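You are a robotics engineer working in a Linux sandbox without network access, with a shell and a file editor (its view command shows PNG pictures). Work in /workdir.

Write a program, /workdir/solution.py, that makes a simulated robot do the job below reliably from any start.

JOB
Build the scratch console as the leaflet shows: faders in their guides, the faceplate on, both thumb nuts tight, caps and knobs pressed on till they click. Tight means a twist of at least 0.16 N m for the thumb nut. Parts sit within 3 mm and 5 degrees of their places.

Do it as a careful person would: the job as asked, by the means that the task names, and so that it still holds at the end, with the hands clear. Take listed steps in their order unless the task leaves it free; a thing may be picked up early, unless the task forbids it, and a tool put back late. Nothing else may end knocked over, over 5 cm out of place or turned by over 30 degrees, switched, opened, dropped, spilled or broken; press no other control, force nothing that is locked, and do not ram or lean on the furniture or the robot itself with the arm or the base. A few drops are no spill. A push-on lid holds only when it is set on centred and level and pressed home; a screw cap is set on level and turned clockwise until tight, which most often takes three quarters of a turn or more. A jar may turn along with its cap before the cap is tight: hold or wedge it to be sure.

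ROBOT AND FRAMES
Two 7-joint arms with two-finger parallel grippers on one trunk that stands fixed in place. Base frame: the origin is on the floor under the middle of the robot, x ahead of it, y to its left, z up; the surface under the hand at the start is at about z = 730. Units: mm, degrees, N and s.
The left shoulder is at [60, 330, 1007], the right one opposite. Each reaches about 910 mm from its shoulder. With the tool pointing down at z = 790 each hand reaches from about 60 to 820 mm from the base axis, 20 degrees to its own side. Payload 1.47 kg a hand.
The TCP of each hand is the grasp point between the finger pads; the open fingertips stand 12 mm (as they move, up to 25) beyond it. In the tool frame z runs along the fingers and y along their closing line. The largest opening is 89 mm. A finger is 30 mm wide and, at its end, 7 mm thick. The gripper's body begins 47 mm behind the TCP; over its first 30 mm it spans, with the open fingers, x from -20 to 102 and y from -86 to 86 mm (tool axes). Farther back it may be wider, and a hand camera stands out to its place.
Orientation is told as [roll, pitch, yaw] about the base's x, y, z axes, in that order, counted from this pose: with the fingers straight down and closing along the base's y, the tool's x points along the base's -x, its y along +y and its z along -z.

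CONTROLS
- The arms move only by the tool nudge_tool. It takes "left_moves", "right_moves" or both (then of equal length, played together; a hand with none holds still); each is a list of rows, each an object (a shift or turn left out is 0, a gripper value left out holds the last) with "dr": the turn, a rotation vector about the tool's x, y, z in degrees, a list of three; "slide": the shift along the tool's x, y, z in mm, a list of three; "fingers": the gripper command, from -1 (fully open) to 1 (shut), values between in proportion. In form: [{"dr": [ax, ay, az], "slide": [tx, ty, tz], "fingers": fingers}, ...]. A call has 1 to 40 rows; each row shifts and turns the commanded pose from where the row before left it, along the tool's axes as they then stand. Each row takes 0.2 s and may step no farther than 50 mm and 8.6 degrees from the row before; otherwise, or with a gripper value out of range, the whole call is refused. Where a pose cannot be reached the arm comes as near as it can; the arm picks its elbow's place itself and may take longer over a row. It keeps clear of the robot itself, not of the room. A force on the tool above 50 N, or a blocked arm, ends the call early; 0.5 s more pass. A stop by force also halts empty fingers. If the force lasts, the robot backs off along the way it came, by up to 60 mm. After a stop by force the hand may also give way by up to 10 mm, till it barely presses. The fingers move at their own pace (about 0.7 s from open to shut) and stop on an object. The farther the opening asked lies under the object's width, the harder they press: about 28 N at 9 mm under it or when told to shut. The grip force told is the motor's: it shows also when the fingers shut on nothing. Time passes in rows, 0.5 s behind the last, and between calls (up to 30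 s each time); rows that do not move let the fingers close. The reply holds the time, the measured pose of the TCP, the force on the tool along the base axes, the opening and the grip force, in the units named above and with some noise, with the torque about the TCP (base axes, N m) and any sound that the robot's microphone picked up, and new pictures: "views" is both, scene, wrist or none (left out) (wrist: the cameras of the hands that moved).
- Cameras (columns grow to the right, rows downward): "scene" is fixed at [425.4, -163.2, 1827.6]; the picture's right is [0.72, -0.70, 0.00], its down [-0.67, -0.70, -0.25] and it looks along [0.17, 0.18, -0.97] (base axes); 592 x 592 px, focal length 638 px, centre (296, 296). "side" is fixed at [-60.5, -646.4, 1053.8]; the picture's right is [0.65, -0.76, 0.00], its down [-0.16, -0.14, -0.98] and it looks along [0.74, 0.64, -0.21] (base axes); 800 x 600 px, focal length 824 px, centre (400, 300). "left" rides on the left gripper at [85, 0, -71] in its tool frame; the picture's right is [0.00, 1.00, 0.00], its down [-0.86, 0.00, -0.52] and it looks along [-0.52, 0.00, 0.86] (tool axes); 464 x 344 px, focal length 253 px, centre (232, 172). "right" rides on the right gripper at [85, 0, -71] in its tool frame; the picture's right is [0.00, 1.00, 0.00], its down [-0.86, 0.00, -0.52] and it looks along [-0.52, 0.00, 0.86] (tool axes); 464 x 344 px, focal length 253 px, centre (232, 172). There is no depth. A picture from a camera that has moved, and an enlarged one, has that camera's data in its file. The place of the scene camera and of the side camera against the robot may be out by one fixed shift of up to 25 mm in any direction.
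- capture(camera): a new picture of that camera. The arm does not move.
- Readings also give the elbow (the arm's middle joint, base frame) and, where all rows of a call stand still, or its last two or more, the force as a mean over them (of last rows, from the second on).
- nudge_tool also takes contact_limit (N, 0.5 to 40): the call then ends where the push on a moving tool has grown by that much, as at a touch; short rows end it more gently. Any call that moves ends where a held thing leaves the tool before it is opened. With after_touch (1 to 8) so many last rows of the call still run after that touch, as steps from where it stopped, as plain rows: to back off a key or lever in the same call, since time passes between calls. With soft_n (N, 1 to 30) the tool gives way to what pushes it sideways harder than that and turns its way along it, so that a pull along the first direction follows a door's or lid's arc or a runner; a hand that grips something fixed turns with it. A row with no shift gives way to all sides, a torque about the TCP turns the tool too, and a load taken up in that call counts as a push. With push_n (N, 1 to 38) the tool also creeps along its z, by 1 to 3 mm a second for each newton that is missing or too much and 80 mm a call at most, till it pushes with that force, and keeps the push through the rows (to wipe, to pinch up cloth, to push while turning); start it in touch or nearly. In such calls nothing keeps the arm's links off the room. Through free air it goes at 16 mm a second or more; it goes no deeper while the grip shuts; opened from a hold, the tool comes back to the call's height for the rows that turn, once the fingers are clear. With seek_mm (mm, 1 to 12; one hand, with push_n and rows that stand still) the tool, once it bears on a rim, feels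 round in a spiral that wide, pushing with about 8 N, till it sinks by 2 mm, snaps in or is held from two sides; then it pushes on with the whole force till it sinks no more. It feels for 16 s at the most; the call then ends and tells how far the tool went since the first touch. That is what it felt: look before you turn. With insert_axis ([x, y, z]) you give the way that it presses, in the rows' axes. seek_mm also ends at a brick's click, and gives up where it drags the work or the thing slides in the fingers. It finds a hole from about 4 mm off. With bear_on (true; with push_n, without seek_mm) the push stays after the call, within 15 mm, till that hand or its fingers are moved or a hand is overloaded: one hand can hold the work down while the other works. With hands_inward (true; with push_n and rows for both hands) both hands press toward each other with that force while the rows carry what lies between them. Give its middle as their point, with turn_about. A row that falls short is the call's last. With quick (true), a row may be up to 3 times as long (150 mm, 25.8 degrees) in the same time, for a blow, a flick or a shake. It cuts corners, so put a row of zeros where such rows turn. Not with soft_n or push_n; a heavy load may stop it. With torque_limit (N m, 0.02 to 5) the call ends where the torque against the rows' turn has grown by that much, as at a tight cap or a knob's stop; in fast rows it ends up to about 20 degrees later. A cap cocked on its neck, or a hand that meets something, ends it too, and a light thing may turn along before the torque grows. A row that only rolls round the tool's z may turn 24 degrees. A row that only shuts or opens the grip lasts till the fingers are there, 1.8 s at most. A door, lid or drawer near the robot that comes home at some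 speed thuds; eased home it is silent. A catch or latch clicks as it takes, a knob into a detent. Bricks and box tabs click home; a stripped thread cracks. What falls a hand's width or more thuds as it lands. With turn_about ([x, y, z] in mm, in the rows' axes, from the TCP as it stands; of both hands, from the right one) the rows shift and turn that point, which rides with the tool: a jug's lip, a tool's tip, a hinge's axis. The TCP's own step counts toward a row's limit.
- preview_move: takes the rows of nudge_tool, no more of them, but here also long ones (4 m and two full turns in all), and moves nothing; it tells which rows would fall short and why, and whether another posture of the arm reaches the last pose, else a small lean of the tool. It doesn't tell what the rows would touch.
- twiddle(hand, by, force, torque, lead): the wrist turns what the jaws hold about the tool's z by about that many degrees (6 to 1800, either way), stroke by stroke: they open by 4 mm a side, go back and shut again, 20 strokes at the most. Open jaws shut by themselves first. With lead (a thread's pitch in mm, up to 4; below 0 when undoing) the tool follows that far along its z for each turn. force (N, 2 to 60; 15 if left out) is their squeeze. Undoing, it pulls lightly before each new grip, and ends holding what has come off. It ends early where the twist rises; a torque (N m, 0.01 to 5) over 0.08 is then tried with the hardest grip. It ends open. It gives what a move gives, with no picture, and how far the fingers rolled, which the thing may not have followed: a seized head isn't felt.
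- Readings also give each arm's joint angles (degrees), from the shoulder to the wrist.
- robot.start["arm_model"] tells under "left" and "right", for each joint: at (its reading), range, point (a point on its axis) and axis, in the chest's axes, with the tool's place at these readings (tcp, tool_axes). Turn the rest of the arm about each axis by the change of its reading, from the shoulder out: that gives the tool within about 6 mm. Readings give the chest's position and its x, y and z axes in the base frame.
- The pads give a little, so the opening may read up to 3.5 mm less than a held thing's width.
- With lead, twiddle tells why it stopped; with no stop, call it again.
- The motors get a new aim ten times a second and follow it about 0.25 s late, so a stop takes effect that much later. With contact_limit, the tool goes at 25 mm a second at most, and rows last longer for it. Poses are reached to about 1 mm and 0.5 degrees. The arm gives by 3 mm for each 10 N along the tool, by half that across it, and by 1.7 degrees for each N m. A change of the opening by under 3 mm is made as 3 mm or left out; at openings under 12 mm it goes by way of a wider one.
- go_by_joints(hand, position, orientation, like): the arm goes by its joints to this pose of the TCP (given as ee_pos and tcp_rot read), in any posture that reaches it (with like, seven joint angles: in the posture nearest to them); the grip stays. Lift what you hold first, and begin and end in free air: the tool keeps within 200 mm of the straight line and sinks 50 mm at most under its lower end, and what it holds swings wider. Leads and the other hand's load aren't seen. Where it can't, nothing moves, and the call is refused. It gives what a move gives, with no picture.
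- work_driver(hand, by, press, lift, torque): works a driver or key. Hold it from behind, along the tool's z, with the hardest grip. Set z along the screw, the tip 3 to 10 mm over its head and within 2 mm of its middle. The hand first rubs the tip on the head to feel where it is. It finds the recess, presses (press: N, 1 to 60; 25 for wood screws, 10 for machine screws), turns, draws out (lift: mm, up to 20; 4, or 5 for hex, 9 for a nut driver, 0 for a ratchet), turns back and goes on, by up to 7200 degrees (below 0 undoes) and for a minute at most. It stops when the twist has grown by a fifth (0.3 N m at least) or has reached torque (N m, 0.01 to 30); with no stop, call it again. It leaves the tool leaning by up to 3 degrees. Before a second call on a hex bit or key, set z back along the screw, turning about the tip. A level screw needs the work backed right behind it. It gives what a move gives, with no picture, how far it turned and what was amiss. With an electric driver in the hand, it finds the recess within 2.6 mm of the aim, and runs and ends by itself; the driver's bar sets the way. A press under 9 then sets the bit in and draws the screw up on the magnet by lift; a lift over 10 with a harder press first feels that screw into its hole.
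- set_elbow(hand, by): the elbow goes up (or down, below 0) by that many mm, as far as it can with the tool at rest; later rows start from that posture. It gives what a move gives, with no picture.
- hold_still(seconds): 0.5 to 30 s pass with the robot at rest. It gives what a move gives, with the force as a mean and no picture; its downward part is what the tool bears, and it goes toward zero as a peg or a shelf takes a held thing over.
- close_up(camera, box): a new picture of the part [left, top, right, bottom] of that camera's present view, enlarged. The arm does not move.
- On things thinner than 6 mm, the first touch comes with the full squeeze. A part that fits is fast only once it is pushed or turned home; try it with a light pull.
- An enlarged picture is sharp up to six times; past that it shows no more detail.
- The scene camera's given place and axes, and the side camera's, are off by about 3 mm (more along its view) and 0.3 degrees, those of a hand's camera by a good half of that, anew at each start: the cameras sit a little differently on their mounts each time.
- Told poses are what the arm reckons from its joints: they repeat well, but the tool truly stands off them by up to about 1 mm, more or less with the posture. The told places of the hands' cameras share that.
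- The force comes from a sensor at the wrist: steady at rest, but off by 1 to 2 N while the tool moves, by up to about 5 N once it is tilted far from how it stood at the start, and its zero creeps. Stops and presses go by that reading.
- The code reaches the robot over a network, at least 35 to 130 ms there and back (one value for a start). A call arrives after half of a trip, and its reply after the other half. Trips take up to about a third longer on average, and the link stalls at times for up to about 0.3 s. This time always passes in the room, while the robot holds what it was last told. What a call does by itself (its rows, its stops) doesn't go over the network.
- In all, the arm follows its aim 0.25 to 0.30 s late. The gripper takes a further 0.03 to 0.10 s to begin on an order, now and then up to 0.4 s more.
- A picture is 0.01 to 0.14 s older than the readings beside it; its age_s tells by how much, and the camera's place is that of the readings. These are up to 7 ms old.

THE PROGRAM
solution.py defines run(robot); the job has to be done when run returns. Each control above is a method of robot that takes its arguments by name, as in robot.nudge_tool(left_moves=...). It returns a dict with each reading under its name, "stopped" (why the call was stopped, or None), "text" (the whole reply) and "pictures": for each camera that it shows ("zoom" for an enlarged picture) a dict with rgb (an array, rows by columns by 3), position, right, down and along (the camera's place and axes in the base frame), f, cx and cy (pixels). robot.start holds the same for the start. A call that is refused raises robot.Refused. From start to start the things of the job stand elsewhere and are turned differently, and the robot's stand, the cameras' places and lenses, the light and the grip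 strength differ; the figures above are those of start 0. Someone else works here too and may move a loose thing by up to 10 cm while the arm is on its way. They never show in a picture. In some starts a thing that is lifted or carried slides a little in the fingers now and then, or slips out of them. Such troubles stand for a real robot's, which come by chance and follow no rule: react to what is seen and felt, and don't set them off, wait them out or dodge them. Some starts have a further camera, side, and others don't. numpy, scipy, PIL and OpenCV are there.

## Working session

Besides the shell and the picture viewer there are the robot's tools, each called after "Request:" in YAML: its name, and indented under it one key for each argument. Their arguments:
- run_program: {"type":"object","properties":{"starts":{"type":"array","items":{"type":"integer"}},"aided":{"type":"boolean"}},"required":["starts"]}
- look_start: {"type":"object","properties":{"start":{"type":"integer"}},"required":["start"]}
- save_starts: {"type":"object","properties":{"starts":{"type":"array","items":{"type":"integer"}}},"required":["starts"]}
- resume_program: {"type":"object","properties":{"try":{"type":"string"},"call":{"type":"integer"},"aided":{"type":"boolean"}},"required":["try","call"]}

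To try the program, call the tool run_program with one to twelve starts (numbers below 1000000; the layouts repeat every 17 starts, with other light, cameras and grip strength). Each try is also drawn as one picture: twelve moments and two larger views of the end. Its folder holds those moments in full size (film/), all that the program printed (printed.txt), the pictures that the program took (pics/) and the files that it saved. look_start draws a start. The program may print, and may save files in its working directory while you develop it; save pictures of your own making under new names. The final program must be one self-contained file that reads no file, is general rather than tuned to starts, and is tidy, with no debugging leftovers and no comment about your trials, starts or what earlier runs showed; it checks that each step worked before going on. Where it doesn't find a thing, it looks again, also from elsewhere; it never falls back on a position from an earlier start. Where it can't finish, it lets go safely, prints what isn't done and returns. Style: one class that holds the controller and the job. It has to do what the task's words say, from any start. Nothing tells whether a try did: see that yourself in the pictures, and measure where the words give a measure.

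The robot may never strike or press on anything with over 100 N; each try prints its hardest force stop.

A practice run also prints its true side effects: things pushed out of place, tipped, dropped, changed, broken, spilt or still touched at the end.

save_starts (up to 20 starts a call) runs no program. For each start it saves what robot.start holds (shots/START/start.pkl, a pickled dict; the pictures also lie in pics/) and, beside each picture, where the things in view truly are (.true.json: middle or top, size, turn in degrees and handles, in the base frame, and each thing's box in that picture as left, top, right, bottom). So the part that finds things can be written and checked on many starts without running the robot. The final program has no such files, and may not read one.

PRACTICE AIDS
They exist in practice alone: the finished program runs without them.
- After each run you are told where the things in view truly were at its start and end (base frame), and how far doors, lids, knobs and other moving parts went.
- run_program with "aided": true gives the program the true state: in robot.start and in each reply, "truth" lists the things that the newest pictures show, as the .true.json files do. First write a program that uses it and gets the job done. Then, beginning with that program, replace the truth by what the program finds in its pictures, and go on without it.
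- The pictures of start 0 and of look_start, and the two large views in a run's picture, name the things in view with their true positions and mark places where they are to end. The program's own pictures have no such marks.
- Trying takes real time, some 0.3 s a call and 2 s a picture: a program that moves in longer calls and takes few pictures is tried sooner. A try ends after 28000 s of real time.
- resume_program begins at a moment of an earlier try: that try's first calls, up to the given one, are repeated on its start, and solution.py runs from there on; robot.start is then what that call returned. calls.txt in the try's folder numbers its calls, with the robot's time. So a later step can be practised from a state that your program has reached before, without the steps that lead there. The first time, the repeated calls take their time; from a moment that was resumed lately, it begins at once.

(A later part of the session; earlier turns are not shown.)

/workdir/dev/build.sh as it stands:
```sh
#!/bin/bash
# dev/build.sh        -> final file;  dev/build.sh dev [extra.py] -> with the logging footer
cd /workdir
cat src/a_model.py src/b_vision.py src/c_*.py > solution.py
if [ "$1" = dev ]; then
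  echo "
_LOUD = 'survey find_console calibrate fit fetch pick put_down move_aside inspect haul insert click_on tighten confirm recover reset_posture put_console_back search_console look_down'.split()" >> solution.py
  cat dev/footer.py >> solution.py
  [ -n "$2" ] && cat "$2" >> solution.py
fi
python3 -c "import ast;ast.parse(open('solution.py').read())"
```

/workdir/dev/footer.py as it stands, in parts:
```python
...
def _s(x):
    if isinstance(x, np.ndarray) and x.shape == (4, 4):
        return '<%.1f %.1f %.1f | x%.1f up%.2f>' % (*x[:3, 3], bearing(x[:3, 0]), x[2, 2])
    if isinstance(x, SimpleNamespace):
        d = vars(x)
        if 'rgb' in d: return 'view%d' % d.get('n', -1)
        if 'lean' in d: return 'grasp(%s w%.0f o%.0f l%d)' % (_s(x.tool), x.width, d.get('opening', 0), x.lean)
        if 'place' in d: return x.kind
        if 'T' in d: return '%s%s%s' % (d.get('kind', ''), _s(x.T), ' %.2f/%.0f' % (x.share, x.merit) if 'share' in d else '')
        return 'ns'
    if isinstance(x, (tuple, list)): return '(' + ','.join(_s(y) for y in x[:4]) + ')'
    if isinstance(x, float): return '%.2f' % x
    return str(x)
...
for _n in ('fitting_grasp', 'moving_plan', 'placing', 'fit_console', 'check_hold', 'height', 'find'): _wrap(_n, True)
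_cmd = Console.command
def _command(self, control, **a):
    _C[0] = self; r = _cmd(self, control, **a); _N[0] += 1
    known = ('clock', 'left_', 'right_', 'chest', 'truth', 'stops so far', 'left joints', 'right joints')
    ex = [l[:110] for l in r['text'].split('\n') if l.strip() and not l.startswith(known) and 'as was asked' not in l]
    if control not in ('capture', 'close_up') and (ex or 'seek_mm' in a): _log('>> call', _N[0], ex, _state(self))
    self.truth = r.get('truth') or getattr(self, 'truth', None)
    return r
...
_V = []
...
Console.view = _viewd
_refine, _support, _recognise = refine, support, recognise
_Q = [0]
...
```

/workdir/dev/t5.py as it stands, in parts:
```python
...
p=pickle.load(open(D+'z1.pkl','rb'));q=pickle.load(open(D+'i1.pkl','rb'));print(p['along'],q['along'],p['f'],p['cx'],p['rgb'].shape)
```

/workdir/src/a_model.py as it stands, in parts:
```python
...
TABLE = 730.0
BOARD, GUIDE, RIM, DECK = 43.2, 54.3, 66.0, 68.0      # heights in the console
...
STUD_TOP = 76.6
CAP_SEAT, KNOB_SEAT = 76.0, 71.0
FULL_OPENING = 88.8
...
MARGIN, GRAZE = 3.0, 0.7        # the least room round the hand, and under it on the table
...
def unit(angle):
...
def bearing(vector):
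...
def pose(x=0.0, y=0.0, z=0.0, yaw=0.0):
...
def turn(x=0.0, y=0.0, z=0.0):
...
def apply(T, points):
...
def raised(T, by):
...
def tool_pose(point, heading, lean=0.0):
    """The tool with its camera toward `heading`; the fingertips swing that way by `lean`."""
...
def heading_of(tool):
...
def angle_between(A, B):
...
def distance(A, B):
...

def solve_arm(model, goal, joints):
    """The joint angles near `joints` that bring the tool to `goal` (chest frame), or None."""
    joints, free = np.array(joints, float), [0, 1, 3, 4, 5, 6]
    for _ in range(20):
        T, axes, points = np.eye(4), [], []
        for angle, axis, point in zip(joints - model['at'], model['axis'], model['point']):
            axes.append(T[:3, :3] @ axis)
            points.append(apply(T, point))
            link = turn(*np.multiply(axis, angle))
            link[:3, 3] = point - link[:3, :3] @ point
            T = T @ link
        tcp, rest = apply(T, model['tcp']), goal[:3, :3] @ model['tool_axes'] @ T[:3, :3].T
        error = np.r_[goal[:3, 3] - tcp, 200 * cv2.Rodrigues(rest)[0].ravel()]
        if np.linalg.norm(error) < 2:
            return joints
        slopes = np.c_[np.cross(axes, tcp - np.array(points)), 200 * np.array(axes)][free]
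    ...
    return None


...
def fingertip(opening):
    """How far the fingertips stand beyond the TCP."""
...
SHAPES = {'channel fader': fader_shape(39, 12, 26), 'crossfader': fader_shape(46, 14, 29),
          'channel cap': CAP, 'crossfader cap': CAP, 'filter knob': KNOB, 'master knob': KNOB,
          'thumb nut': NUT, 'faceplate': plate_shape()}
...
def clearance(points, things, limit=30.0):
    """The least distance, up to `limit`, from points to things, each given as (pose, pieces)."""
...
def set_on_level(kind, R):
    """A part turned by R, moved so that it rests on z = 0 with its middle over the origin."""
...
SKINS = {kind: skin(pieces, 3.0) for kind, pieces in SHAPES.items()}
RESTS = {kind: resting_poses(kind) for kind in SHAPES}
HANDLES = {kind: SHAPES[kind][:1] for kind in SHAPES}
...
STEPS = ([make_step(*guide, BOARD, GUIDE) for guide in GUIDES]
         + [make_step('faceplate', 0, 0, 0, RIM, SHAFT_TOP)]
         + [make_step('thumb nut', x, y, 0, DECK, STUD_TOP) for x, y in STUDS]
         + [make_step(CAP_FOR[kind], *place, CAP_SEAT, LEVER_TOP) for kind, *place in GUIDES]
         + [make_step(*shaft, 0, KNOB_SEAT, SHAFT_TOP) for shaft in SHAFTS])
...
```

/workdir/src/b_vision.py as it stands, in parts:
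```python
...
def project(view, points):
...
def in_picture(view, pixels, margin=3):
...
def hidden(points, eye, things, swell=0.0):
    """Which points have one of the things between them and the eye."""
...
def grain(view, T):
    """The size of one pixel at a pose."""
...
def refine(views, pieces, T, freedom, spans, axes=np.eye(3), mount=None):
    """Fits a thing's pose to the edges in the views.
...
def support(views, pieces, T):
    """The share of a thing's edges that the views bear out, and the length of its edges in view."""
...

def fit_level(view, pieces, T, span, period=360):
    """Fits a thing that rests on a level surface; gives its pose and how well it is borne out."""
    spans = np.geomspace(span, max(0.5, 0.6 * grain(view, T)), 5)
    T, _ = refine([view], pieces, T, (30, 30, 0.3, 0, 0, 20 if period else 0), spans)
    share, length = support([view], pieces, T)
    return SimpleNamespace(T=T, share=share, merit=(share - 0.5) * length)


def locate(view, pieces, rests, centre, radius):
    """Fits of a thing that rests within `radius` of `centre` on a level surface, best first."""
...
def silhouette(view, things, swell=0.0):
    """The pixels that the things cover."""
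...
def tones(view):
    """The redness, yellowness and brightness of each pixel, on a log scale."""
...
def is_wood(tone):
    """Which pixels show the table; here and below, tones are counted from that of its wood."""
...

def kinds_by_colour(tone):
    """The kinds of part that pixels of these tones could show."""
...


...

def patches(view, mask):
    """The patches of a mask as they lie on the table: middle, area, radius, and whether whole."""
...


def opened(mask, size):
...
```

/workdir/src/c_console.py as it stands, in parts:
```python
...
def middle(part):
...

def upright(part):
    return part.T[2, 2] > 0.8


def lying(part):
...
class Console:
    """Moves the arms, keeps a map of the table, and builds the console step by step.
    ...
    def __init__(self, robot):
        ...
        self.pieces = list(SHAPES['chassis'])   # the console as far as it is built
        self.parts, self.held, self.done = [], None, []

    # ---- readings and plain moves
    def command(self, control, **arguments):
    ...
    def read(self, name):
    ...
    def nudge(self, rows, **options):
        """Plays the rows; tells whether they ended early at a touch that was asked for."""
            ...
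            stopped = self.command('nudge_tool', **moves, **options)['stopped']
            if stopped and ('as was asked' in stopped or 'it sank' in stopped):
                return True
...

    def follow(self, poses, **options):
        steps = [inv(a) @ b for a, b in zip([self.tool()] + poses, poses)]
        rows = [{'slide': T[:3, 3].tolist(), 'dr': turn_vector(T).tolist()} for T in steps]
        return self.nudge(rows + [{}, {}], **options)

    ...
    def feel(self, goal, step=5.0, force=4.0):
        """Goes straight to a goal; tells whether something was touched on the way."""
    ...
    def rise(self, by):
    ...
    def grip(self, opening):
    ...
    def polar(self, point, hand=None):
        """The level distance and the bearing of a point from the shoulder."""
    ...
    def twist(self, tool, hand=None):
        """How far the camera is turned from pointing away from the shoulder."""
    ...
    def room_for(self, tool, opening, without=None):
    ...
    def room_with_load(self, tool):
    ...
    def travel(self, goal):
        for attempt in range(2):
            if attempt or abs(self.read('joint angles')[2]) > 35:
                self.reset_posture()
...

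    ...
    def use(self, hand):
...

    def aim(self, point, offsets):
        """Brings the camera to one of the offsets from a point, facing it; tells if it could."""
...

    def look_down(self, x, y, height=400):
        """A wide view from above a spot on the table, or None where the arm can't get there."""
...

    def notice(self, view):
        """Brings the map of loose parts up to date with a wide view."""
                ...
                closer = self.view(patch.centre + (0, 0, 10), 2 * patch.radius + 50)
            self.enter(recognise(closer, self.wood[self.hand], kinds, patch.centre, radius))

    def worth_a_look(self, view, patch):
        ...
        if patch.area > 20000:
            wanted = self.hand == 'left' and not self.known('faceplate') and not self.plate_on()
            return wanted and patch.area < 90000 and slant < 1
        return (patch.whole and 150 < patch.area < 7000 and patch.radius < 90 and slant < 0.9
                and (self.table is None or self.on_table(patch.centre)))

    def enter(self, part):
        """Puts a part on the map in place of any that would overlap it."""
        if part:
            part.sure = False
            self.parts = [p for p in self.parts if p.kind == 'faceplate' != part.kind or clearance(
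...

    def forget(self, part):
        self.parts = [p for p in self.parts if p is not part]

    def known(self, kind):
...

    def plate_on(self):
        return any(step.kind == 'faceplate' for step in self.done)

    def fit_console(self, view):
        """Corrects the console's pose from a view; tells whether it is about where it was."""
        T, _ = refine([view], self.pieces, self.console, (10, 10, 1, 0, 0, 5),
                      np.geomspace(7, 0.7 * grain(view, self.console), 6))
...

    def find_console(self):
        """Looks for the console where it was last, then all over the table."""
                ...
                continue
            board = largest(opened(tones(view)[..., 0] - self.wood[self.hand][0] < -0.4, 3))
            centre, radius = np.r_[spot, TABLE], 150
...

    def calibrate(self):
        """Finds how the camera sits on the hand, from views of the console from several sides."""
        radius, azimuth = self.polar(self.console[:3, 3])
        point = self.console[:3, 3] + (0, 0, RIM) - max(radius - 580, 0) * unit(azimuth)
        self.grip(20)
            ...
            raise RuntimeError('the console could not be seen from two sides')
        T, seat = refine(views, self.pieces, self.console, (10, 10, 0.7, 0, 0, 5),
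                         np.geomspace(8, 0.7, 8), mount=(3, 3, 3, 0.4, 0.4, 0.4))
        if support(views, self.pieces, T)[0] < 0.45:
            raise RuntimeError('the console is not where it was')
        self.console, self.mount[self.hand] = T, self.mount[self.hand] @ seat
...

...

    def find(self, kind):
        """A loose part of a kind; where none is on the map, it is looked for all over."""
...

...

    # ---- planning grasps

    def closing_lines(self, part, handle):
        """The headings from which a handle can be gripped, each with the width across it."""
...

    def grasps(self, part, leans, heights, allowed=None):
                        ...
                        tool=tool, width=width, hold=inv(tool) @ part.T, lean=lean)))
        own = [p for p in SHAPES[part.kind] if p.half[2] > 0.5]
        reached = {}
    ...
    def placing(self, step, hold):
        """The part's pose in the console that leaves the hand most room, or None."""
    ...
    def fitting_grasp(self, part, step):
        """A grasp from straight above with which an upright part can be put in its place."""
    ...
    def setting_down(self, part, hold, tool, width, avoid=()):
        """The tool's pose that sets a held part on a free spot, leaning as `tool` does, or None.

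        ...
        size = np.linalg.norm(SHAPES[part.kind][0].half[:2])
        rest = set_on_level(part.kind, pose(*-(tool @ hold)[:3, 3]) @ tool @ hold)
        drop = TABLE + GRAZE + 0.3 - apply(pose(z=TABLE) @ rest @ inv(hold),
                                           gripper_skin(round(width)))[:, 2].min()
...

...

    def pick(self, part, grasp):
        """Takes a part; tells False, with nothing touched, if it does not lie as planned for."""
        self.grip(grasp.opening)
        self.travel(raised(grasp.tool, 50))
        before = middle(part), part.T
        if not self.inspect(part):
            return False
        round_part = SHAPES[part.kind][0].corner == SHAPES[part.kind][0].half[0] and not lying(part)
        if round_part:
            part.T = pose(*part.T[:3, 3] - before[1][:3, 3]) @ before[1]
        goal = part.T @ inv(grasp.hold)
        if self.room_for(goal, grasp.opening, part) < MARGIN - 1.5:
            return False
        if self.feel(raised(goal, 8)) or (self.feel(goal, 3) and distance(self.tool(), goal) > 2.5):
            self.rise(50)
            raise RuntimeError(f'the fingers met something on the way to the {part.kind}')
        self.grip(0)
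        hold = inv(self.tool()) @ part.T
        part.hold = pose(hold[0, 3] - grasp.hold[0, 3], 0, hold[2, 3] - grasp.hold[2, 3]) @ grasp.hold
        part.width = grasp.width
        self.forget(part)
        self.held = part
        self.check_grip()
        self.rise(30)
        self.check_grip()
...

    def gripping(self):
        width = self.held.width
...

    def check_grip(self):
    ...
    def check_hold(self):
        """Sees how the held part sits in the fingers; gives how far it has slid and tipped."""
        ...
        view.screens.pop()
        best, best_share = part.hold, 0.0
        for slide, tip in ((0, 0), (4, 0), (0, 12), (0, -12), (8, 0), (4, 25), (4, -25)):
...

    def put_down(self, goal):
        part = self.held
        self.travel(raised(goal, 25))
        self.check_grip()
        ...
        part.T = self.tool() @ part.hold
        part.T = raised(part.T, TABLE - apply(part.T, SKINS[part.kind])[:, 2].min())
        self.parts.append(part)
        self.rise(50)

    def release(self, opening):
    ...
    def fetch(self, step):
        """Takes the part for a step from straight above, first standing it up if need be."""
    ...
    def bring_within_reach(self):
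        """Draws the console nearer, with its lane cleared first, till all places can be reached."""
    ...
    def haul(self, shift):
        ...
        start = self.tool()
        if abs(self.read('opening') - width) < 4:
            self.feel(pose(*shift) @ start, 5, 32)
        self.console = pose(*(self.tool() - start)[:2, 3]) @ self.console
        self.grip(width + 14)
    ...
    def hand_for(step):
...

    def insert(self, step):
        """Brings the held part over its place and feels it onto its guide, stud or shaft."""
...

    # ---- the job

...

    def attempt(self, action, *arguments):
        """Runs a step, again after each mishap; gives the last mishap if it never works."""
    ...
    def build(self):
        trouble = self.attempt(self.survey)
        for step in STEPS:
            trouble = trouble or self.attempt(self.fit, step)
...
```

View /workdir/tmp/m.png

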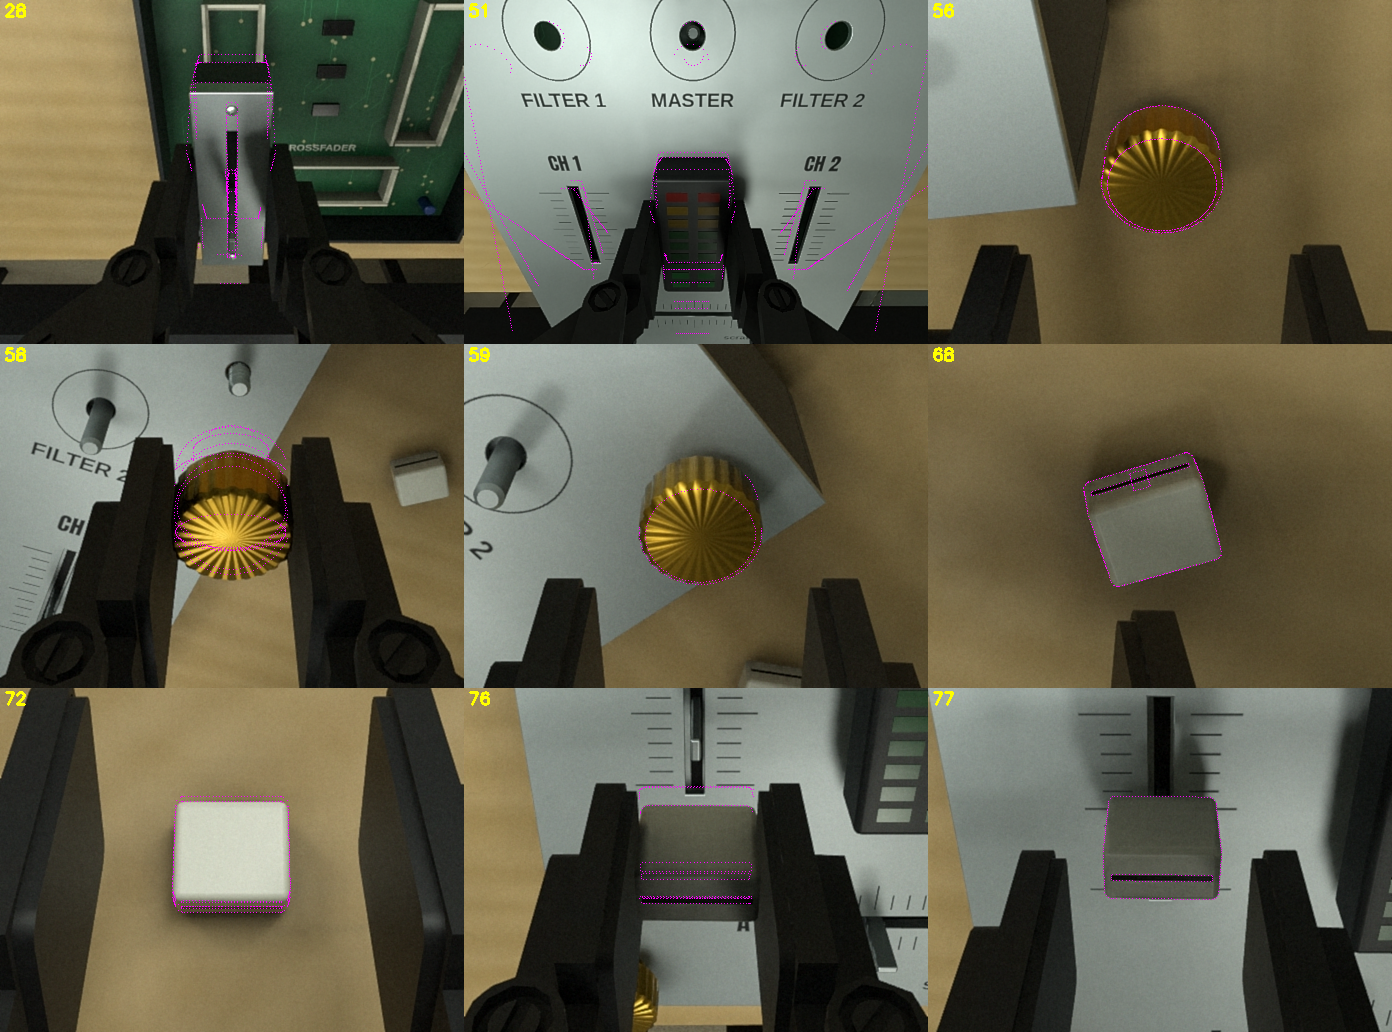

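```bash
cd /workdir && python3 - <<'E'
def sub(s,old,new,n=1):
    assert s.count(old)>=1,old
    return s.replace(old,new)
def between(s,a,b,new):
    i=s.index(a); j=s.index(b,i); return s[:i]+new+s[j:]
a=open('src/a_model.py').read()
a=sub(a,"CAP_SEAT, KNOB_SEAT = 76.0, 71.0","CAP_SEAT, KNOB_SEAT = 72.0, 71.0")
a=sub(a,'''def solve_arm(''','''def levelling(T, centre):
    """The least turn about `centre` that sets one of a pose's axes upright."""
    up = T[:3, np.argmax(abs(T[2, :3]))]
    axis = np.cross(up * np.sign(up[2]), (0, 0, 1))
    sine = np.linalg.norm(axis) + 1e-12
    return pose(*centre) @ turn(*axis / sine * np.degrees(np.arcsin(sine))) @ pose(*-centre)


def solve_arm(''')
open('src/a_model.py','w').write(a)

b=open('src/b_vision.py').read()
b=sub(b,'''    T, _ = refine([view], pieces, T, (30, 30, 0.3, 0, 0, 20 if period else 0), spans)
    share, length = support([view], pieces, T)
    return SimpleNamespace(T=T, share=share, merit=(share - 0.5) * length)
''','''    rise = pieces[0].half.max() / 50
    return fit_pose([view], pieces, T, (30, 30, rise, 0, 0, 20 if period else 0), spans)
''')
b=sub(b,'''def fit_level(''','''def fit_pose(views, pieces, T, freedom, spans, axes=np.eye(3)):
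    """A fitted pose with the share of its edges that is borne out, and its merit as a find."""
    T, _ = refine(views, pieces, T, freedom, spans, axes)
    share, length = support(views, pieces, T)
    return SimpleNamespace(T=T, share=share, merit=(share - 0.5) * length)


def fit_level(''')
b=sub(b,'''"""Fits a thing that rests on a level surface; gives its pose and how well it is borne out."""''','''"""Fits a thing that rests on a level surface."""''')
b=between(b,"def kinds_by_colour","def patches",'''def is_board(tone):
    return (tone[..., 0] < -0.4) & (tone[..., 1] > -0.3)


def has_colours_of(kind, view, wood, T):
    """Whether the view shows the colours of a kind of part where one at pose T would be."""
    tone = tones(view) - wood
    shape = silhouette(view, [(T, SHAPES[kind])])
    rim = silhouette(view, [(T, SHAPES[kind])], 8.0) & ~shape & ~view.screened
    inner = tone[shape & ~view.screened]
    if len(inner) < 20 or is_wood(inner).mean() > 0.5 or is_board(inner).mean() > 0.35:
        return False
    red, yellow = inner[:, 0] + 0.11, inner[:, 1] + 0.37
    hue = np.degrees(np.arctan2(yellow, red))[(np.hypot(red, yellow) > 0.6) | (red > 0.35)]
    counts = np.histogram(hue, (-25, 25, 62, 100))[0]
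    if counts.max() > 0.12 * len(inner):
        return kind == ('crossfader cap', 'master knob', 'thumb nut')[counts.argmax()]
    around = np.median(tone[rim, 2]) if rim.any() else 0.0
    dark, light = np.percentile(inner[:, 2], (15, 70)) - around
    return {'filter knob': dark < -0.5, 'channel cap': light > -0.75}.get(
        kind, kind.endswith(('fader', 'plate')))


def recognise(view, wood, kinds, centre, radius):
    """The part of one of these kinds that best explains the edges and colours near a point."""
    fits = [SimpleNamespace(kind=kind, **vars(fit)) for kind in kinds
            for fit in locate(view, SHAPES[kind], RESTS[kind], centre, radius) if fit.share > 0.55]
    return next((fit for fit in sorted(fits, key=lambda fit: -fit.merit)
                 if has_colours_of(fit.kind, view, wood, fit.T)), None)


''')
open('src/b_vision.py','w').write(b)

c=open('src/c_console.py').read()
c=sub(c,'''def upright(part):''','''def underside(part):
    return apply(part.T, SKINS[part.kind])[:, 2].min()


def upright(part):''')
c=sub(c,'''        self.parts, self.held, self.done = [], None, []
''','''        self.parts, self.puzzles = [], []       # loose parts, and spots where something else lies
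        self.held, self.begun, self.done = None, False, []
''')
c=sub(c,'''    def follow(self, poses, **options):
        steps = [inv(a) @ b for a, b in zip([self.tool()] + poses, poses)]
''','''    def follow(self, poses, aim=None, **options):
        """Moves through poses; `aim` is the commanded pose, where a load holds the tool off it."""
        steps = [inv(a) @ b for a, b in zip([self.tool() if aim is None else aim] + poses, poses)]
''')
c=sub(c,"if attempt or abs(self.read('joint angles')[2]) > 35:","if attempt or abs(self.read('joint angles')[2]) > 55 and not self.held:")
c=sub(c,'''    def aim(self, point, offsets):''','''    def view_of(self, kind, T):
        """A close view of a part, of which the console may hide some."""
        main = SHAPES[kind][0]
        view = self.view(apply(T, main.centre), 2 * np.linalg.norm(main.half) + 35)
        view.screens.append((self.console, self.pieces))
        return view

    def aim(self, point, offsets):''')
c=sub(c,'''    def notice(self, view):''','''    def views_round(self, point):
        """Wide views of a point from above and from three sides."""
        radius, azimuth = self.polar(point)
        point = point - max(radius - 580, 0) * unit(azimuth)
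        self.grip(20)
        views = [self.view() for side, slope in ((100, 130), (0, 0), (0, 130), (-100, 130))
                 if self.aim(point, [slope * unit(azimuth + side) + (0, 0, 220)])]
        if len(views) < 2:
            raise RuntimeError('a spot could not be seen from two sides')
        return views

    def notice(self, view):''')
c=sub(c,'''            self.enter(recognise(closer, self.wood[self.hand], kinds, patch.centre, radius))
''','''            part = recognise(closer, self.wood[self.hand], kinds, patch.centre, radius)
            if part:
                self.enter(part)
            elif all(np.linalg.norm(patch.centre - spot) > 40 for spot in self.puzzles):
                self.puzzles.append(patch.centre)
''')
c=sub(c,'''            wanted = self.hand == 'left' and not self.known('faceplate') and not self.plate_on()
            return wanted and patch.area < 90000 and slant < 1
''','''            return (self.missing('faceplate') and patch.area < 90000 and slant < 1
                    and (self.hand == 'left' or self.table is not None))
''')
c=between(c,"        if part:\n            part.sure","    def forget",'''        points, part.sure = apply(part.T, SKINS[part.kind]), False
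        self.parts = [p for p in self.parts if clearance(points, [(p.T, SHAPES[p.kind])]) > -2
                      and np.linalg.norm(middle(p) - middle(part)) > 10] + [part]

''')
c=sub(c,'''    def plate_on(self):''','''    def missing(self, kind):
        needed = sum(step.kind == kind for step in STEPS[len(self.done):])
        return len(self.known(kind)) + bool(self.held and self.held.kind == kind) < needed

    def plate_on(self):''')
c=between(c,"        T, _ = refine([view], self.pieces, self.console","    def find_console",'''        view.screens += [(p.T, SHAPES[p.kind]) for p in self.parts]
        fit = fit_pose([view], self.pieces, self.console, (10, 10, 1, 0, 0, 5),
                       np.geomspace(7, 0.7 * grain(view, self.console), 6))
        if fit.merit > 20:
            self.console = fit.T
        return fit.merit > 20

''')
c=sub(c,"opened(tones(view)[..., 0] - self.wood[self.hand][0] < -0.4, 3)","opened(is_board(tones(view) - self.wood[self.hand]), 3)")
c=between(c,"        radius, azimuth = self.polar(self.console[:3, 3])\n","        T, seat = refine",'''        views = self.views_round(self.console[:3, 3] + (0, 0, RIM))
''')
c=sub(c,'''        if support(views, self.pieces, T)[0] < 0.45:
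''','''        if support(views, self.pieces, T)[0] < 0.55:
            self.find_console()
''')
c=between(c,"    def find(self, kind):","    # ---- planning grasps",'''    def study(self, kind, centre, spots, levels):
        """Seeks a part that may lie tilted near the spots, in views from several sides."""
        views, pieces = self.views_round(centre), SHAPES[kind]
        guesses, size = [], np.linalg.norm(pieces[0].half)
        for view in views:
            view.screens.append((self.console, self.pieces))
        for spot, level in itertools.product(spots, levels):
            point = np.r_[spot[:2], TABLE + level]
            clear = [view for view in views if in_picture(view, project(view, point), 40)
                     and not hidden(point[None], view.T[:3, 3], view.screens[:1], 10.0)[0]]
            if clear:
                view = min(clear, key=lambda view: np.linalg.norm(view.T[:2, 3] - point[:2]))
                guesses += [(fit, view) for fit in locate(view, pieces, RESTS[kind], point, 55)[:3]]
        guesses.sort(key=lambda guess: -guess[0].merit)
        likely = (fit for fit, view in guesses
                  if has_colours_of(kind, view, self.wood[self.hand], fit.T))
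        fits = [fit_pose(views, pieces, fit.T, (10, 10, 10, 15, 15, 15),
                         np.geomspace(2 + size / 6, 0.7, 10)) for fit in itertools.islice(likely, 16)]
        best = max(fits, key=lambda fit: fit.merit, default=None)
        if best and best.share > 0.6:
            self.enter(SimpleNamespace(kind=kind, T=best.T))

    def searches(self, kind):
        """Looks for a kind of part in one way after another, pausing after each."""
        if kind == 'faceplate':
            height, spots = 400, [(560, 340), (450, 200), (700, 250), (650, 500), (420, 450)]
            levels = (15, RIM, SHAFT_TOP)
        else:
            height, spots = 320, list(itertools.product((380, 590, 790), (-420, -170, 80)))
            levels = (DECK,) if self.plate_on() else (BOARD, GUIDE, RIM)
        here, self.puzzles = self.tool()[:2, 3], []
        for spot in [here] + sorted(spots, key=lambda spot: np.linalg.norm(spot - here)):
            view = self.look_down(*spot, height)
            if view:
                self.notice(view)
            yield
            if spot is here:
                tiles = list(itertools.product((-85, 0, 85), (-65, 0, 65), [0]))
                self.study(kind, apply(self.console, (0, 0, RIM)), apply(self.console, tiles), levels)
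                yield
        for spot in self.puzzles[:4]:
            self.study(kind, spot, [spot], (0, 10))
            yield

    def find(self, kind):
        """The nearest loose part of a kind; if any is missing, that is looked for first."""
        if self.missing(kind):
            for _ in self.searches(kind):
                if not self.missing(kind):
                    break
        if not self.known(kind):
            raise RuntimeError(f'no {kind} was found')
        return min(self.known(kind), key=lambda part: self.polar(middle(part))[0]
                   - 1000 * (underside(part) > TABLE + 20))

    def inspect(self, part):
        """Looks closely at a part; tells whether it lies about as the map had it."""
        self.notice(self.view())
        if not any(p is part for p in self.parts):
            return False
        before, view = middle(part), self.view_of(part.kind, part.T)
        kept = fit_level(view, SHAPES[part.kind], part.T, 4)
        found = recognise(view, self.wood[self.hand], [part.kind],
                          np.r_[before[:2], underside(part)], 15)
        if kept.share > 0.6 and (not found or found.merit < 1.05 * kept.merit + 4):
            found = kept
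        if not found:
            self.forget(part)
            return False
        same = found.T[:3, 2] @ part.T[:3, 2] > 0.98
        sight = (view.T[:3, 3] - before) / np.linalg.norm(view.T[:3, 3] - before)
        part.T, part.sure = found.T, part.sure and same or abs(sight @ found.T[:3, 2]) > 0.35
        return found is kept and np.linalg.norm(middle(part) - before) < 6

''')
c=between(c,"    def closing_lines","        own = [p for p",'''    def closing_lines(self, T, handle):
        """The headings from which a handle can be gripped, each with the width across it."""
        if handle.corner == handle.half[0] and abs(T[2, 2]) > 0.8:
            azimuth = self.polar(T[:3, 3])[1]
            return [(azimuth + twist, 2 * handle.corner) for twist in range(-120, 121, 20)]
        return [(bearing(axis) + side, 2 * half) for axis, half in zip(T[:3, :3].T, handle.half)
                for side in (90, -90) if abs(axis[2]) < 0.5 and half < 40]

    def grasps(self, part, leans, heights, allowed=None):
        """The grasps of a part that are in reach and have room, the soundest first.

        `heights` are those of the fingers' lowest corner over the part's underside. A part that
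        lies tilted is taken as if it were level, and the hand is tilted with it.
        """
        tilt = inv(levelling(part.T, middle(part)))
        T, options = inv(tilt) @ part.T, []
        floor = apply(T, SKINS[part.kind])[:, 2].min()
        for handle in HANDLES[part.kind]:
            centre = apply(T, handle.centre)
            flat = np.maximum(handle.half - (handle.corner, handle.corner, 0), 2)
            spots = apply(T, handle.centre + flat * np.array(
                list(itertools.product(np.linspace(-0.9, 0.9, 7), repeat=3))))
            for (heading, width), lean, height, shift in itertools.product(
                    self.closing_lines(T, handle), leans, heights, (0, 3, 7, -3, -7)):
                end = centre + shift * unit(heading)
                end[2] = floor + height + 15 * abs(np.sin(np.radians(lean)))
                tool = tool_pose(end, heading, lean) @ pose(z=-fingertip(width))
                x, _, z = ((spots - end) @ tool[:3, :3]).T
                contact = np.mean((abs(x) < 15) & (z < 0) & (z > -35)) * max(np.ptp(x) / 30, 1)
                if contact > 0.22:
                    cost = (abs(lean) / 40 + abs(self.twist(tool)) / 150 + abs(shift) / 15
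                            - contact + (width < 8) + (width > 70) / 2)
                    options.append((cost, (round(heading), lean), SimpleNamespace(
                        tool=tilt @ tool, up=tilt[:3, 2], width=width, hold=inv(tool) @ T)))
''')
c=sub(c,'''        rest = set_on_level(part.kind, pose(*-(tool @ hold)[:3, 3]) @ tool @ hold)
''','''        tool = levelling(tool @ hold, tool[:3, 3]) @ tool
        rest = set_on_level(part.kind, pose(*-(tool @ hold)[:3, 3]) @ tool @ hold)
''')
c=between(c,"    def pick(self","    def gripping",'''    def pick(self, part, grasp):
        """Grips a part; tells False, with nothing touched, if it does not lie as planned for."""
        self.grip(grasp.opening)
        self.travel(pose(*50 * grasp.up) @ grasp.tool)
        before = part.T
        if not self.inspect(part):
            return False
        if SHAPES[part.kind][0].corner == SHAPES[part.kind][0].half[0] and not lying(part):
            part.T = pose(*(part.T - before)[:3, 3]) @ before
        goal = part.T @ inv(grasp.hold)
        if self.room_for(goal, grasp.opening, part) < MARGIN - 1.5:
            return False
        if (self.feel(pose(*8 * grasp.up) @ goal)
                or self.feel(goal, 3) and distance(self.tool(), goal) > 2.5):
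            raise RuntimeError(f'the fingers met something on the way to the {part.kind}')
        self.grip(0)
        x, _, z = (inv(self.tool()) @ part.T - grasp.hold)[:3, 3]
        part.hold, part.width = pose(x, 0, z) @ grasp.hold, grasp.width
        self.forget(part)
        self.held = part
        self.check_grip()
        return True

''')
c=between(c,"        best, best_share = part.hold","    def put_down",'''        best = None
        for slide, tip in ((0, 0), (4, 0), (0, 12), (0, -12), (8, 0), (4, 25), (4, -25)):
            T = tool @ pose(*centre + (0, 0, slide)) @ turn(y=tip) @ pose(*-centre) @ part.hold
            for play in (0.5, 6):
                fit = fit_pose([view], pieces, T, (1, 0.2, 3, 0.2, play, 0.3),
                               (3, 2, 1.2, 0.8, 0.6, 0.5), tool[:3, :3])
                best = fit if best is None or fit.share > best.share + 0.06 else best
        before, part.hold = part.hold, inv(tool) @ best.T
        return distance(before, part.hold), angle_between(before, part.hold)

''')
c=between(c,"        part.T = raised(part.T, TABLE - apply","        self.parts.append(part)",'''        part.T = levelling(part.T, middle(part)) @ part.T
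        part.T = raised(part.T, TABLE - underside(part))
''')
c=sub(c,'''        if abs(self.read('opening') - width) < 4:
            self.feel(pose(*shift) @ start, 5, 32)
''','''        if abs(self.read('opening') - width) < 4 and not self.feel(pose(*shift) @ start, 5, 32):
            self.follow([self.tool()], pose(*shift) @ start)
''')
c=between(c,"    def insert(self","    # ---- the job",'''    def present(self, step):
        """Brings the held part to just above its place, checking on both when it is near."""
        place = self.placing(step, self.held.hold)
        if place is None:
            raise RuntimeError(f'the place of the {step.kind} is out of reach')

        def above(height):
            return raised(self.console @ place, height) @ inv(self.held.hold)

        self.travel(above(SHAFT_TOP + 28 - place[2, 3]))
        if step.kind != 'faceplate' and not self.fit_console(self.view()):
            self.find_console()
            raise RuntimeError('the console was moved')
        slid, tipped = self.check_hold()
        if slid > 6 or tipped > 8:
            raise RuntimeError(f'the {step.kind} slid in the fingers')
        self.begun, self.heard = True, ''
        if self.feel(above(step.travel + 10)) or self.feel(above(step.travel + 3), 3):
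            raise RuntimeError(f'the {step.kind} met something above its place')
        self.feel(above(-1), 1.5, 3)

    def enter_place(self, step):
        """Feels the held part into its guide, or onto its stud, lever or shaft."""
        entered = step.travel - 0.8 if step.kind == 'thumb nut' else 5.0 if self.plate_on() else 2.0
        for _ in range(3):
            if self.height(step) > entered:
                self.nudge([{}] * 10, push_n=8, seek_mm=4)
        self.check_grip()
        if self.height(step) > entered:
            raise RuntimeError(f'the {step.kind} did not go in')

    def clicked(self):
        return 'snap' in self.heard or 'click' in self.heard

    def press(self, force):
        """Pushes down up to a force or a click, giving way sideways, then takes the load off."""
        aim, rest = self.tool(), np.array(self.read('ft_force'))
        for _ in range(20):
            push = self.read('ft_force') - rest
            if push[2] > force or self.plate_on() and self.clicked():
                break
            goal = pose(*0.35 * push[:2], -2.0) @ aim
            self.follow([goal], aim)
            aim = goal
        self.follow([self.tool()], aim)

    def press_with_fingertips(self, step):
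        top = self.console @ step.place @ pose(z=SKINS[step.kind][:, 2].max())
        goal = tool_pose(top[:3, 3] + (0, 0, fingertip(0)), heading_of(self.tool()))
        self.grip(0)
        self.travel(raised(goal, 20))
        if self.feel(raised(goal, -2), 2):
            self.press(34)
        self.rise(20)
        self.grip(36)
        self.rise(15)

    def tighten(self):
        self.held = None
        for _ in range(4):
            stopped = self.command('twiddle', hand=self.hand, by=1080, force=15, torque=0.22,
                                   lead=1)['stopped']
            if stopped and 'torque asked for' in stopped:
                return
            if stopped:
                break
        raise RuntimeError('the thumb nut did not come tight')

    def sitting(self, step, heights):
        """The part that the camera shows at about one of these heights in a step's place."""
        place = self.console @ step.place
        view = self.view_of(step.kind, place)
        fit = max((fit_pose([view], SHAPES[step.kind], raised(place, height),
                            (0.7, 0.7, 3, 2, 2, 2), (3, 2, 1.2, 0.8, 0.6)) for height in heights),
                  key=lambda fit: fit.share)
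        if fit.share > 0.6 and has_colours_of(step.kind, view, self.wood[self.hand], fit.T):
            return SimpleNamespace(kind=step.kind, T=fit.T, sure=True)
        return None

    def resume(self, step):
        """Grips a part again that an earlier attempt has left in its place; tells if it did."""
        point = apply(self.console, step.place[:3, 3])
        self.grip(36)
        if not self.aim(point, [90 * unit(side) + (0, 0, 170) for side in range(0, 360, 45)]):
            return False
        part = self.sitting(step, np.linspace(0, step.travel, 4))
        grasp = part and self.fitting_grasp(part, step)
        if grasp:
            self.enter(part)
        return bool(grasp) and self.pick(part, grasp)

    def fit(self, step):
        self.use(self.hand_for(step))
        if not (self.begun and self.resume(step)):
            self.prepare(step)
            self.fetch(step)
            self.present(step)
        self.enter_place(step)
        opening, clicks = self.held.width + 8, step.kind.endswith(('cap', 'knob'))
        if step.kind == 'thumb nut':
            self.tighten()
        else:
            self.press(0.7 * self.read('finger_force') if clicks else 5)
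        self.release(opening)
        self.rise(45)
        if clicks and not self.clicked():
            self.press_with_fingertips(step)
        if clicks and not self.clicked():
            raise RuntimeError(f'the {step.kind} did not click')
        part, place = self.sitting(step, [0]), self.console @ step.place
        if not part or distance(part.T, place) > 2.8 or angle_between(part.T, place) > 4.5:
            raise RuntimeError(f'the {step.kind} does not sit in its place')
        self.pieces += step.pieces
        self.done.append(step)
        self.begun = False

    def prepare(self, step):
        """Sees to it that the console is within reach and the step's hand knows its camera."""
        self.bring_within_reach()
        self.use(self.hand_for(step))
        if self.hand not in self.calibrated:
            self.calibrate()

    def take_stock(self):
        """Finds every part before anything is moved."""
        if 'right' not in self.calibrated:
            self.calibrate()
        for step in STEPS:
            if self.missing(step.kind):
                self.use(self.hand_for(step))
                self.find(step.kind)

''')
c=between(c,"        part = self.held\n        if part and not self.gripping","    def attempt",'''        if not (self.held and self.gripping()):
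            self.release(self.read('opening') + 8 * (self.read('finger_force') > 3))
        if self.room_with_load(self.tool()) < 20:
            self.rise(40)
        if self.held:
            part = self.held
            self.check_hold()
            part.T = self.tool() @ part.hold
            goal = self.setting_down(part, part.hold, self.tool(), part.width)
            if goal is None:
                raise RuntimeError(f'there is no room to set the {part.kind} down')
            self.put_down(goal)

''')
c=sub(c,"trouble = self.attempt(self.survey)\n","trouble = self.attempt(self.survey) or self.attempt(self.take_stock)\n")
c=sub(c,'''            if stopped and ('as was asked' in stopped or 'it sank' in stopped):''','''            if stopped and ('as was asked' in stopped or 'seek_mm' in options
                            and 'left the tool' not in stopped and 'limit' not in stopped):''')
open('src/c_console.py','w').write(c)
f=open('dev/footer.py').read()
f=f.replace("""if 'lean' in d: return 'grasp(%s w%.0f o%.0f l%d)' % (_s(x.tool), x.width, d.get('opening', 0), x.lean)""","""if 'up' in d: return 'grasp(%s w%.0f o%.0f)' % (_s(x.tool), x.width, d.get('opening', 0))""")
f=f.replace("""        return '<%.1f %.1f %.1f | x%.1f up%.2f>' % (*x[:3, 3], bearing(x[:3, 0]), x[2, 2])""","""        up = np.degrees(np.arccos(min(1, abs(x[2, 2]))))
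        return '<%.1f %.1f %.1f x%.0f%s>' % (*x[:3, 3], bearing(x[:3, 0] if up < 70 else x[:3, 2]), ' t%.0f' % up if up > 1.5 else '')""")
f=f.replace("""    if control not in ('capture', 'close_up') and (ex or 'seek_mm' in a)""","""    if control not in ('capture', 'close_up') and (ex or 'seek_mm' in a or _P[0])""")
f=f.replace("_cmd = Console.command","""_P = [0]; _press = Console.press
def _pressd(self, *a):
    _P[0] = 1
    try: return _press(self, *a)
    finally: _P[0] = 0
Console.press = _pressd
_cmd = Console.command""")
f=f.replace("_refine, _support,","""_hold = Console.check_hold
def _holdd(self):
    _Q[0] += 1
    try: r = _hold(self)
    finally: _Q[0] -= 1
    support([_V[-1]], SHAPES[self.held.kind], self.tool() @ self.held.hold); return r
Console.check_hold = _holdd
_refine, _support,""")
open('dev/footer.py','w').write(f)
s=open('dev/build.sh').read()
s=s.replace("haul insert click_on tighten confirm recover reset_posture put_console_back search_console look_down","haul present enter_place press_with_fingertips tighten sitting resume recover reset_posture put_console_back study look_down")
open('dev/build.sh','w').write(s)
E
dev/build.sh dev; python3 dev/t5.py 1 3 7 14 | cut -c1-250; python3 -m pyflakes solution.py 2>/dev/null | head
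```

```text
1 ['0.94', '0.98', '0.99', '1.00', '1.00', '0.99', '0.93', '0.90', '0.94', '0.94', '0.94'] 2.4s
3 ['0.99', '0.99', '0.98', '0.99', '0.99', '1.00', '0.93', '0.90', '0.96', '0.97', '0.96'] 2.4s
7 ['0.99', '0.99', '0.98', '1.00', '1.00', '1.00', '0.91', '0.90', '0.94', '0.95', '0.95'] 2.6s
14 ['0.99', '0.99', '0.99', '1.00', '1.00', '1.00', '0.81', '0.79', '0.97', '0.99', '0.97'] 2.6s
[ 0. -0. -1.] [ 0. -0. -1.] 709.2 232.7 (344, 464, 3)
```

Request:
run_program:
  starts: [1,7,9,14]
  aided: true

```text
start 1: the program ran to its end; ended at 1001 s after 387 calls; force stops 0; side effects: none; picture: runs/014_start1/film.png
truly, at the start (base frame, mm): channel fader middle [503.0, 110.0, 751.0], turned 1.0 degrees; channel fader middle [464.0, -356.0, 751.0], turned -172.0 degrees; crossfader middle [683.0, -272.0, 751.0], turned 25.0 degrees; faceplate middle [714.0, 415.0, 740.0], turned 125.0 degrees; channel fader cap middle [710.0, -160.0, 736.0], turned -75.0 degrees; channel fader cap middle [559.0, -224.0, 736.0], turned 10.0 degrees; crossfader cap middle [454.0, -104.0, 736.0], turned -148.0 degrees; thumb nut middle [630.0, -359.0, 739.0], turned -8.0 degrees; thumb nut middle [857.0, -283.0, 739.0], turned 118.0 degrees; filter knob middle [580.0, -323.0, 740.0], turned -29.0 degrees; master knob middle [638.0, -190.0, 740.0], turned 125.0 degrees; filter knob middle [439.0, -47.0, 740.0], turned 41.0 degrees; console chassis middle [680.0, 50.0, 773.0], turned -90.0 degrees
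truly, at the end (base frame, mm): channel fader middle [514.0, -9.0, 794.0], turned -91.0 degrees; channel fader middle [515.0, 100.0, 794.0], turned -91.0 degrees; crossfader middle [438.0, 47.0, 794.0], turned 179.0 degrees; faceplate middle [523.0, 45.0, 806.0], turned -91.0 degrees; channel fader cap middle [514.0, -9.0, 812.0], turned -91.0 degrees; channel fader cap middle [515.0, 100.0, 812.0], turned 90.0 degrees; crossfader cap middle [438.0, 47.0, 812.0], turned -1.0 degrees; thumb nut middle [626.0, -36.0, 807.0], turned -4.0 degrees; thumb nut middle [419.0, 127.0, 807.0], turned 89.0 degrees; filter knob middle [580.0, -323.0, 740.0], turned -29.0 degrees; master knob middle [638.0, -190.0, 740.0], turned 125.0 degrees; filter knob middle [423.0, -151.0, 740.0], turned 21.0 degrees
!! t959 pick: the filter knob is not between the fingers
!! t988 moving_plan: the filter knob cannot be gripped where it lies
!! t990 moving_plan: the filter knob cannot be gripped where it lies
!! t992 moving_plan: the filter knob cannot be gripped where it lies
!! t993 moving_plan: the filter knob cannot be gripped where it lies
!! t995 moving_plan: the filter knob cannot be gripped where it lies
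Stopped: the filter knob cannot be gripped where it lies. Not fitted: filter knob, master knob, filter knob
calls 387 views 107 clock 1001 cpu 57 real 776

start 7: the program ran to its end; ended at 564 s after 249 calls; force stops 0; side effects: none; picture: runs/014_start7/film.png
truly, at the start (base frame, mm): channel fader middle [791.0, -77.0, 751.0], turned -102.0 degrees; channel fader middle [670.0, -84.0, 751.0], turned -26.0 degrees; crossfader middle [671.0, -178.0, 751.0], turned 117.0 degrees; faceplate middle [689.0, 437.0, 740.0], turned -128.0 degrees; channel fader cap middle [563.0, -220.0, 736.0], turned -97.0 degrees; channel fader cap middle [558.0, -277.0, 736.0], turned -10.0 degrees; crossfader cap middle [407.0, 51.0, 736.0], turned 110.0 degrees; thumb nut middle [727.0, -246.0, 739.0], turned 2.0 degrees; thumb nut middle [533.0, -64.0, 739.0], turned -72.0 degrees; filter knob middle [759.0, -174.0, 740.0], turned -142.0 degrees; master knob middle [811.0, -198.0, 740.0], turned -150.0 degrees; filter knob middle [594.0, -71.0, 740.0], turned -178.0 degrees; console chassis middle [680.0, 100.0, 773.0], turned -90.0 degrees
truly, at the end (base frame, mm): channel fader middle [472.0, 152.0, 794.0], turned -92.0 degrees; crossfader middle [395.0, 99.0, 794.0], turned 178.0 degrees; faceplate middle [478.0, 96.0, 806.0], turned -92.0 degrees; channel fader cap middle [563.0, -220.0, 736.0], turned -97.0 degrees; channel fader cap middle [561.0, -277.0, 736.0], turned -10.0 degrees; crossfader cap middle [430.0, -124.0, 736.0], turned 59.0 degrees; thumb nut middle [583.0, -302.0, 739.0], turned 81.0 degrees; thumb nut middle [581.0, 14.0, 807.0], turned -128.0 degrees; filter knob middle [759.0, -174.0, 740.0], turned -142.0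 degrees; master knob middle [811.0, -198.0, 740.0], turned -150.0 degrees; filter knob middle [594.0, -71.0, 740.0], turned -178.0 degrees; console chassis middle [478.0, 96.0, 773.0], turned -92.0 degrees
!! t489 travel: stopped in row 5 (right hand): the held thing left the tool; the commanded pose is now the
!! t520 pick: the fingers met something on the way to the thumb nut
!! t530 pick: the fingers met something on the way to the thumb nut
!! t538 pick: the fingers met something on the way to the thumb nut
!! t548 pick: the fingers met something on the way to the thumb nut
!! t558 pick: the fingers met something on the way to the thumb nut
Stopped: the fingers met something on the way to the thumb nut. Not fitted: thumb nut, channel cap, channel cap, crossfader cap, filter knob, master knob, filter knob
calls 249 views 76 clock 564 cpu 48 real 426

start 9: the program ran to its end; ended at 958 s after 419 calls; force stops 0; side effects: none; picture: runs/014_start9/film.png
truly, at the start (base frame, mm): channel fader middle [425.0, -326.0, 751.0], turned 134.0 degrees; channel fader middle [534.0, -412.0, 751.0], turned -46.0 degrees; crossfader middle [631.0, -349.0, 751.0], turned 44.0 degrees; faceplate middle [389.0, 192.0, 740.0], turned 84.0 degrees; channel fader cap middle [456.0, -479.0, 736.0], turned 55.0 degrees; channel fader cap middle [520.0, -272.0, 736.0], turned -55.0 degrees; crossfader cap middle [612.0, -519.0, 736.0], turned -168.0 degrees; thumb nut middle [398.0, -121.0, 739.0], turned -134.0 degrees; thumb nut middle [449.0, -251.0, 739.0], turned -24.0 degrees; filter knob middle [416.0, -29.0, 740.0], turned 37.0 degrees; master knob middle [617.0, -476.0, 740.0], turned -114.0 degrees; filter knob middle [782.0, -290.0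, 740.0], turned -87.0 degrees; console chassis middle [580.0, -50.0, 773.0], turned -90.0 degrees
truly, at the end (base frame, mm): channel fader middle [412.0, 104.0, 794.0], turned 106.0 degrees; channel fader middle [442.0, -2.0, 794.0], turned -74.0 degrees; crossfader middle [354.0, 30.0, 794.0], turned -164.0 degrees; faceplate middle [435.0, 54.0, 806.0], turned -74.0 degrees; channel fader cap middle [456.0, -479.0, 736.0], turned 55.0 degrees; channel fader cap middle [520.0, -272.0, 736.0], turned -55.0 degrees; crossfader cap middle [612.0, -519.0, 736.0], turned -168.0 degrees; thumb nut middle [398.0, -121.0, 739.0], turned -134.0 degrees; thumb nut middle [558.0, 6.0, 807.0], turned -38.0 degrees; filter knob middle [251.0, -8.0, 740.0], turned -125.0 degrees; master knob middle [617.0, -476.0, 740.0], turned -114.0 degrees; filter knob middle [782.0, -290.0, 740.0], turned -87.0 degrees
!! t759 reset_posture: stopped in row 6 (right hand): the held thing left the tool; the commanded pose is now the
!! t797 reset_posture: stopped in row 6 (right hand): the held thing left the tool; the commanded pose is now the
!! t835 reset_posture: stopped in row 6 (right hand): the held thing left the tool; the commanded pose is now the
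!! t873 reset_posture: stopped in row 6 (right hand): the held thing left the tool; the commanded pose is now the
!! t912 reset_posture: stopped in row 6 (right hand): the held thing left the tool; the commanded pose is now the
!! t953 travel: stopped in row 6 (right hand): the held thing left the tool; the commanded pose is now the
Stopped: stopped in row 6 (right hand): the held thing left the tool; the commanded pose is now the measured one. Not fitted: thumb nut, channel cap, channel cap, crossfader cap, filter knob, master knob, filter knob
calls 419 views 156 clock 958 cpu 92 real 692

start 14: the program ran to its end; ended at 1659 s after 743 calls; force stops 0; side effects: none; picture: runs/014_start14/film.png
truly, at the start (base frame, mm): channel fader middle [634.0, -181.0, 751.0], turned 175.0 degrees; channel fader middle [756.0, -258.0, 751.0], turned -111.0 degrees; crossfader middle [691.0, -388.0, 751.0], turned 5.0 degrees; faceplate middle [705.0, 289.0, 740.0], turned 127.0 degrees; channel fader cap middle [567.0, -234.0, 736.0], turned -91.0 degrees; channel fader cap middle [868.0, -198.0, 736.0], turned 78.0 degrees; crossfader cap middle [676.0, -276.0, 736.0], turned 54.0 degrees; thumb nut middle [766.0, -145.0, 739.0], turned 106.0 degrees; thumb nut middle [614.0, -291.0, 739.0], turned 94.0 degrees; filter knob middle [744.0, -316.0, 740.0], turned -139.0 degrees; master knob middle [854.0, -103.0, 740.0], turned 28.0 degrees; filter knob middle [447.0, -234.0, 740.0], turned -158.0 degrees; console chassis middle [680.0, 0.0, 773.0], turned -90.0 degrees
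truly, at the end (base frame, mm): channel fader middle [569.0, 45.0, 794.0], turned 87.0 degrees; channel fader middle [563.0, -64.0, 794.0], turned -93.0 degrees; crossfader middle [491.0, -5.0, 794.0], turned 177.0 degrees; faceplate middle [574.0, -10.0, 806.0], turned -94.0 degrees; channel fader cap middle [569.0, 45.0, 812.0], turned -93.0 degrees; channel fader cap middle [563.0, -64.0, 812.0], turned 86.0 degrees; crossfader cap middle [491.0, -5.0, 812.0], turned 177.0 degrees; thumb nut middle [675.0, -96.0, 807.0], turned 62.0 degrees; thumb nut middle [474.0, 76.0, 807.0], turned 26.0 degrees; filter knob middle [650.0, -62.0, 811.0], turned -154.0 degrees; master knob middle [652.0, -14.0, 811.0], turned 101.0 degrees; filter knob middle [655.0, 33.0, 811.0], turned -140.0 degrees
!! t366 travel: stopped in row 6 (right hand): the held thing left the tool; the commanded pose is now the
!! t848 travel: stopped in row 6 (right hand): the held thing left the tool; the commanded pose is now the
!! t941 tighten: the thumb nut did not come tight
!! t1461 present: the filter knob slid in the fingers
The console is built.
calls 743 views 232 clock 1659 cpu 119 real 1216
```

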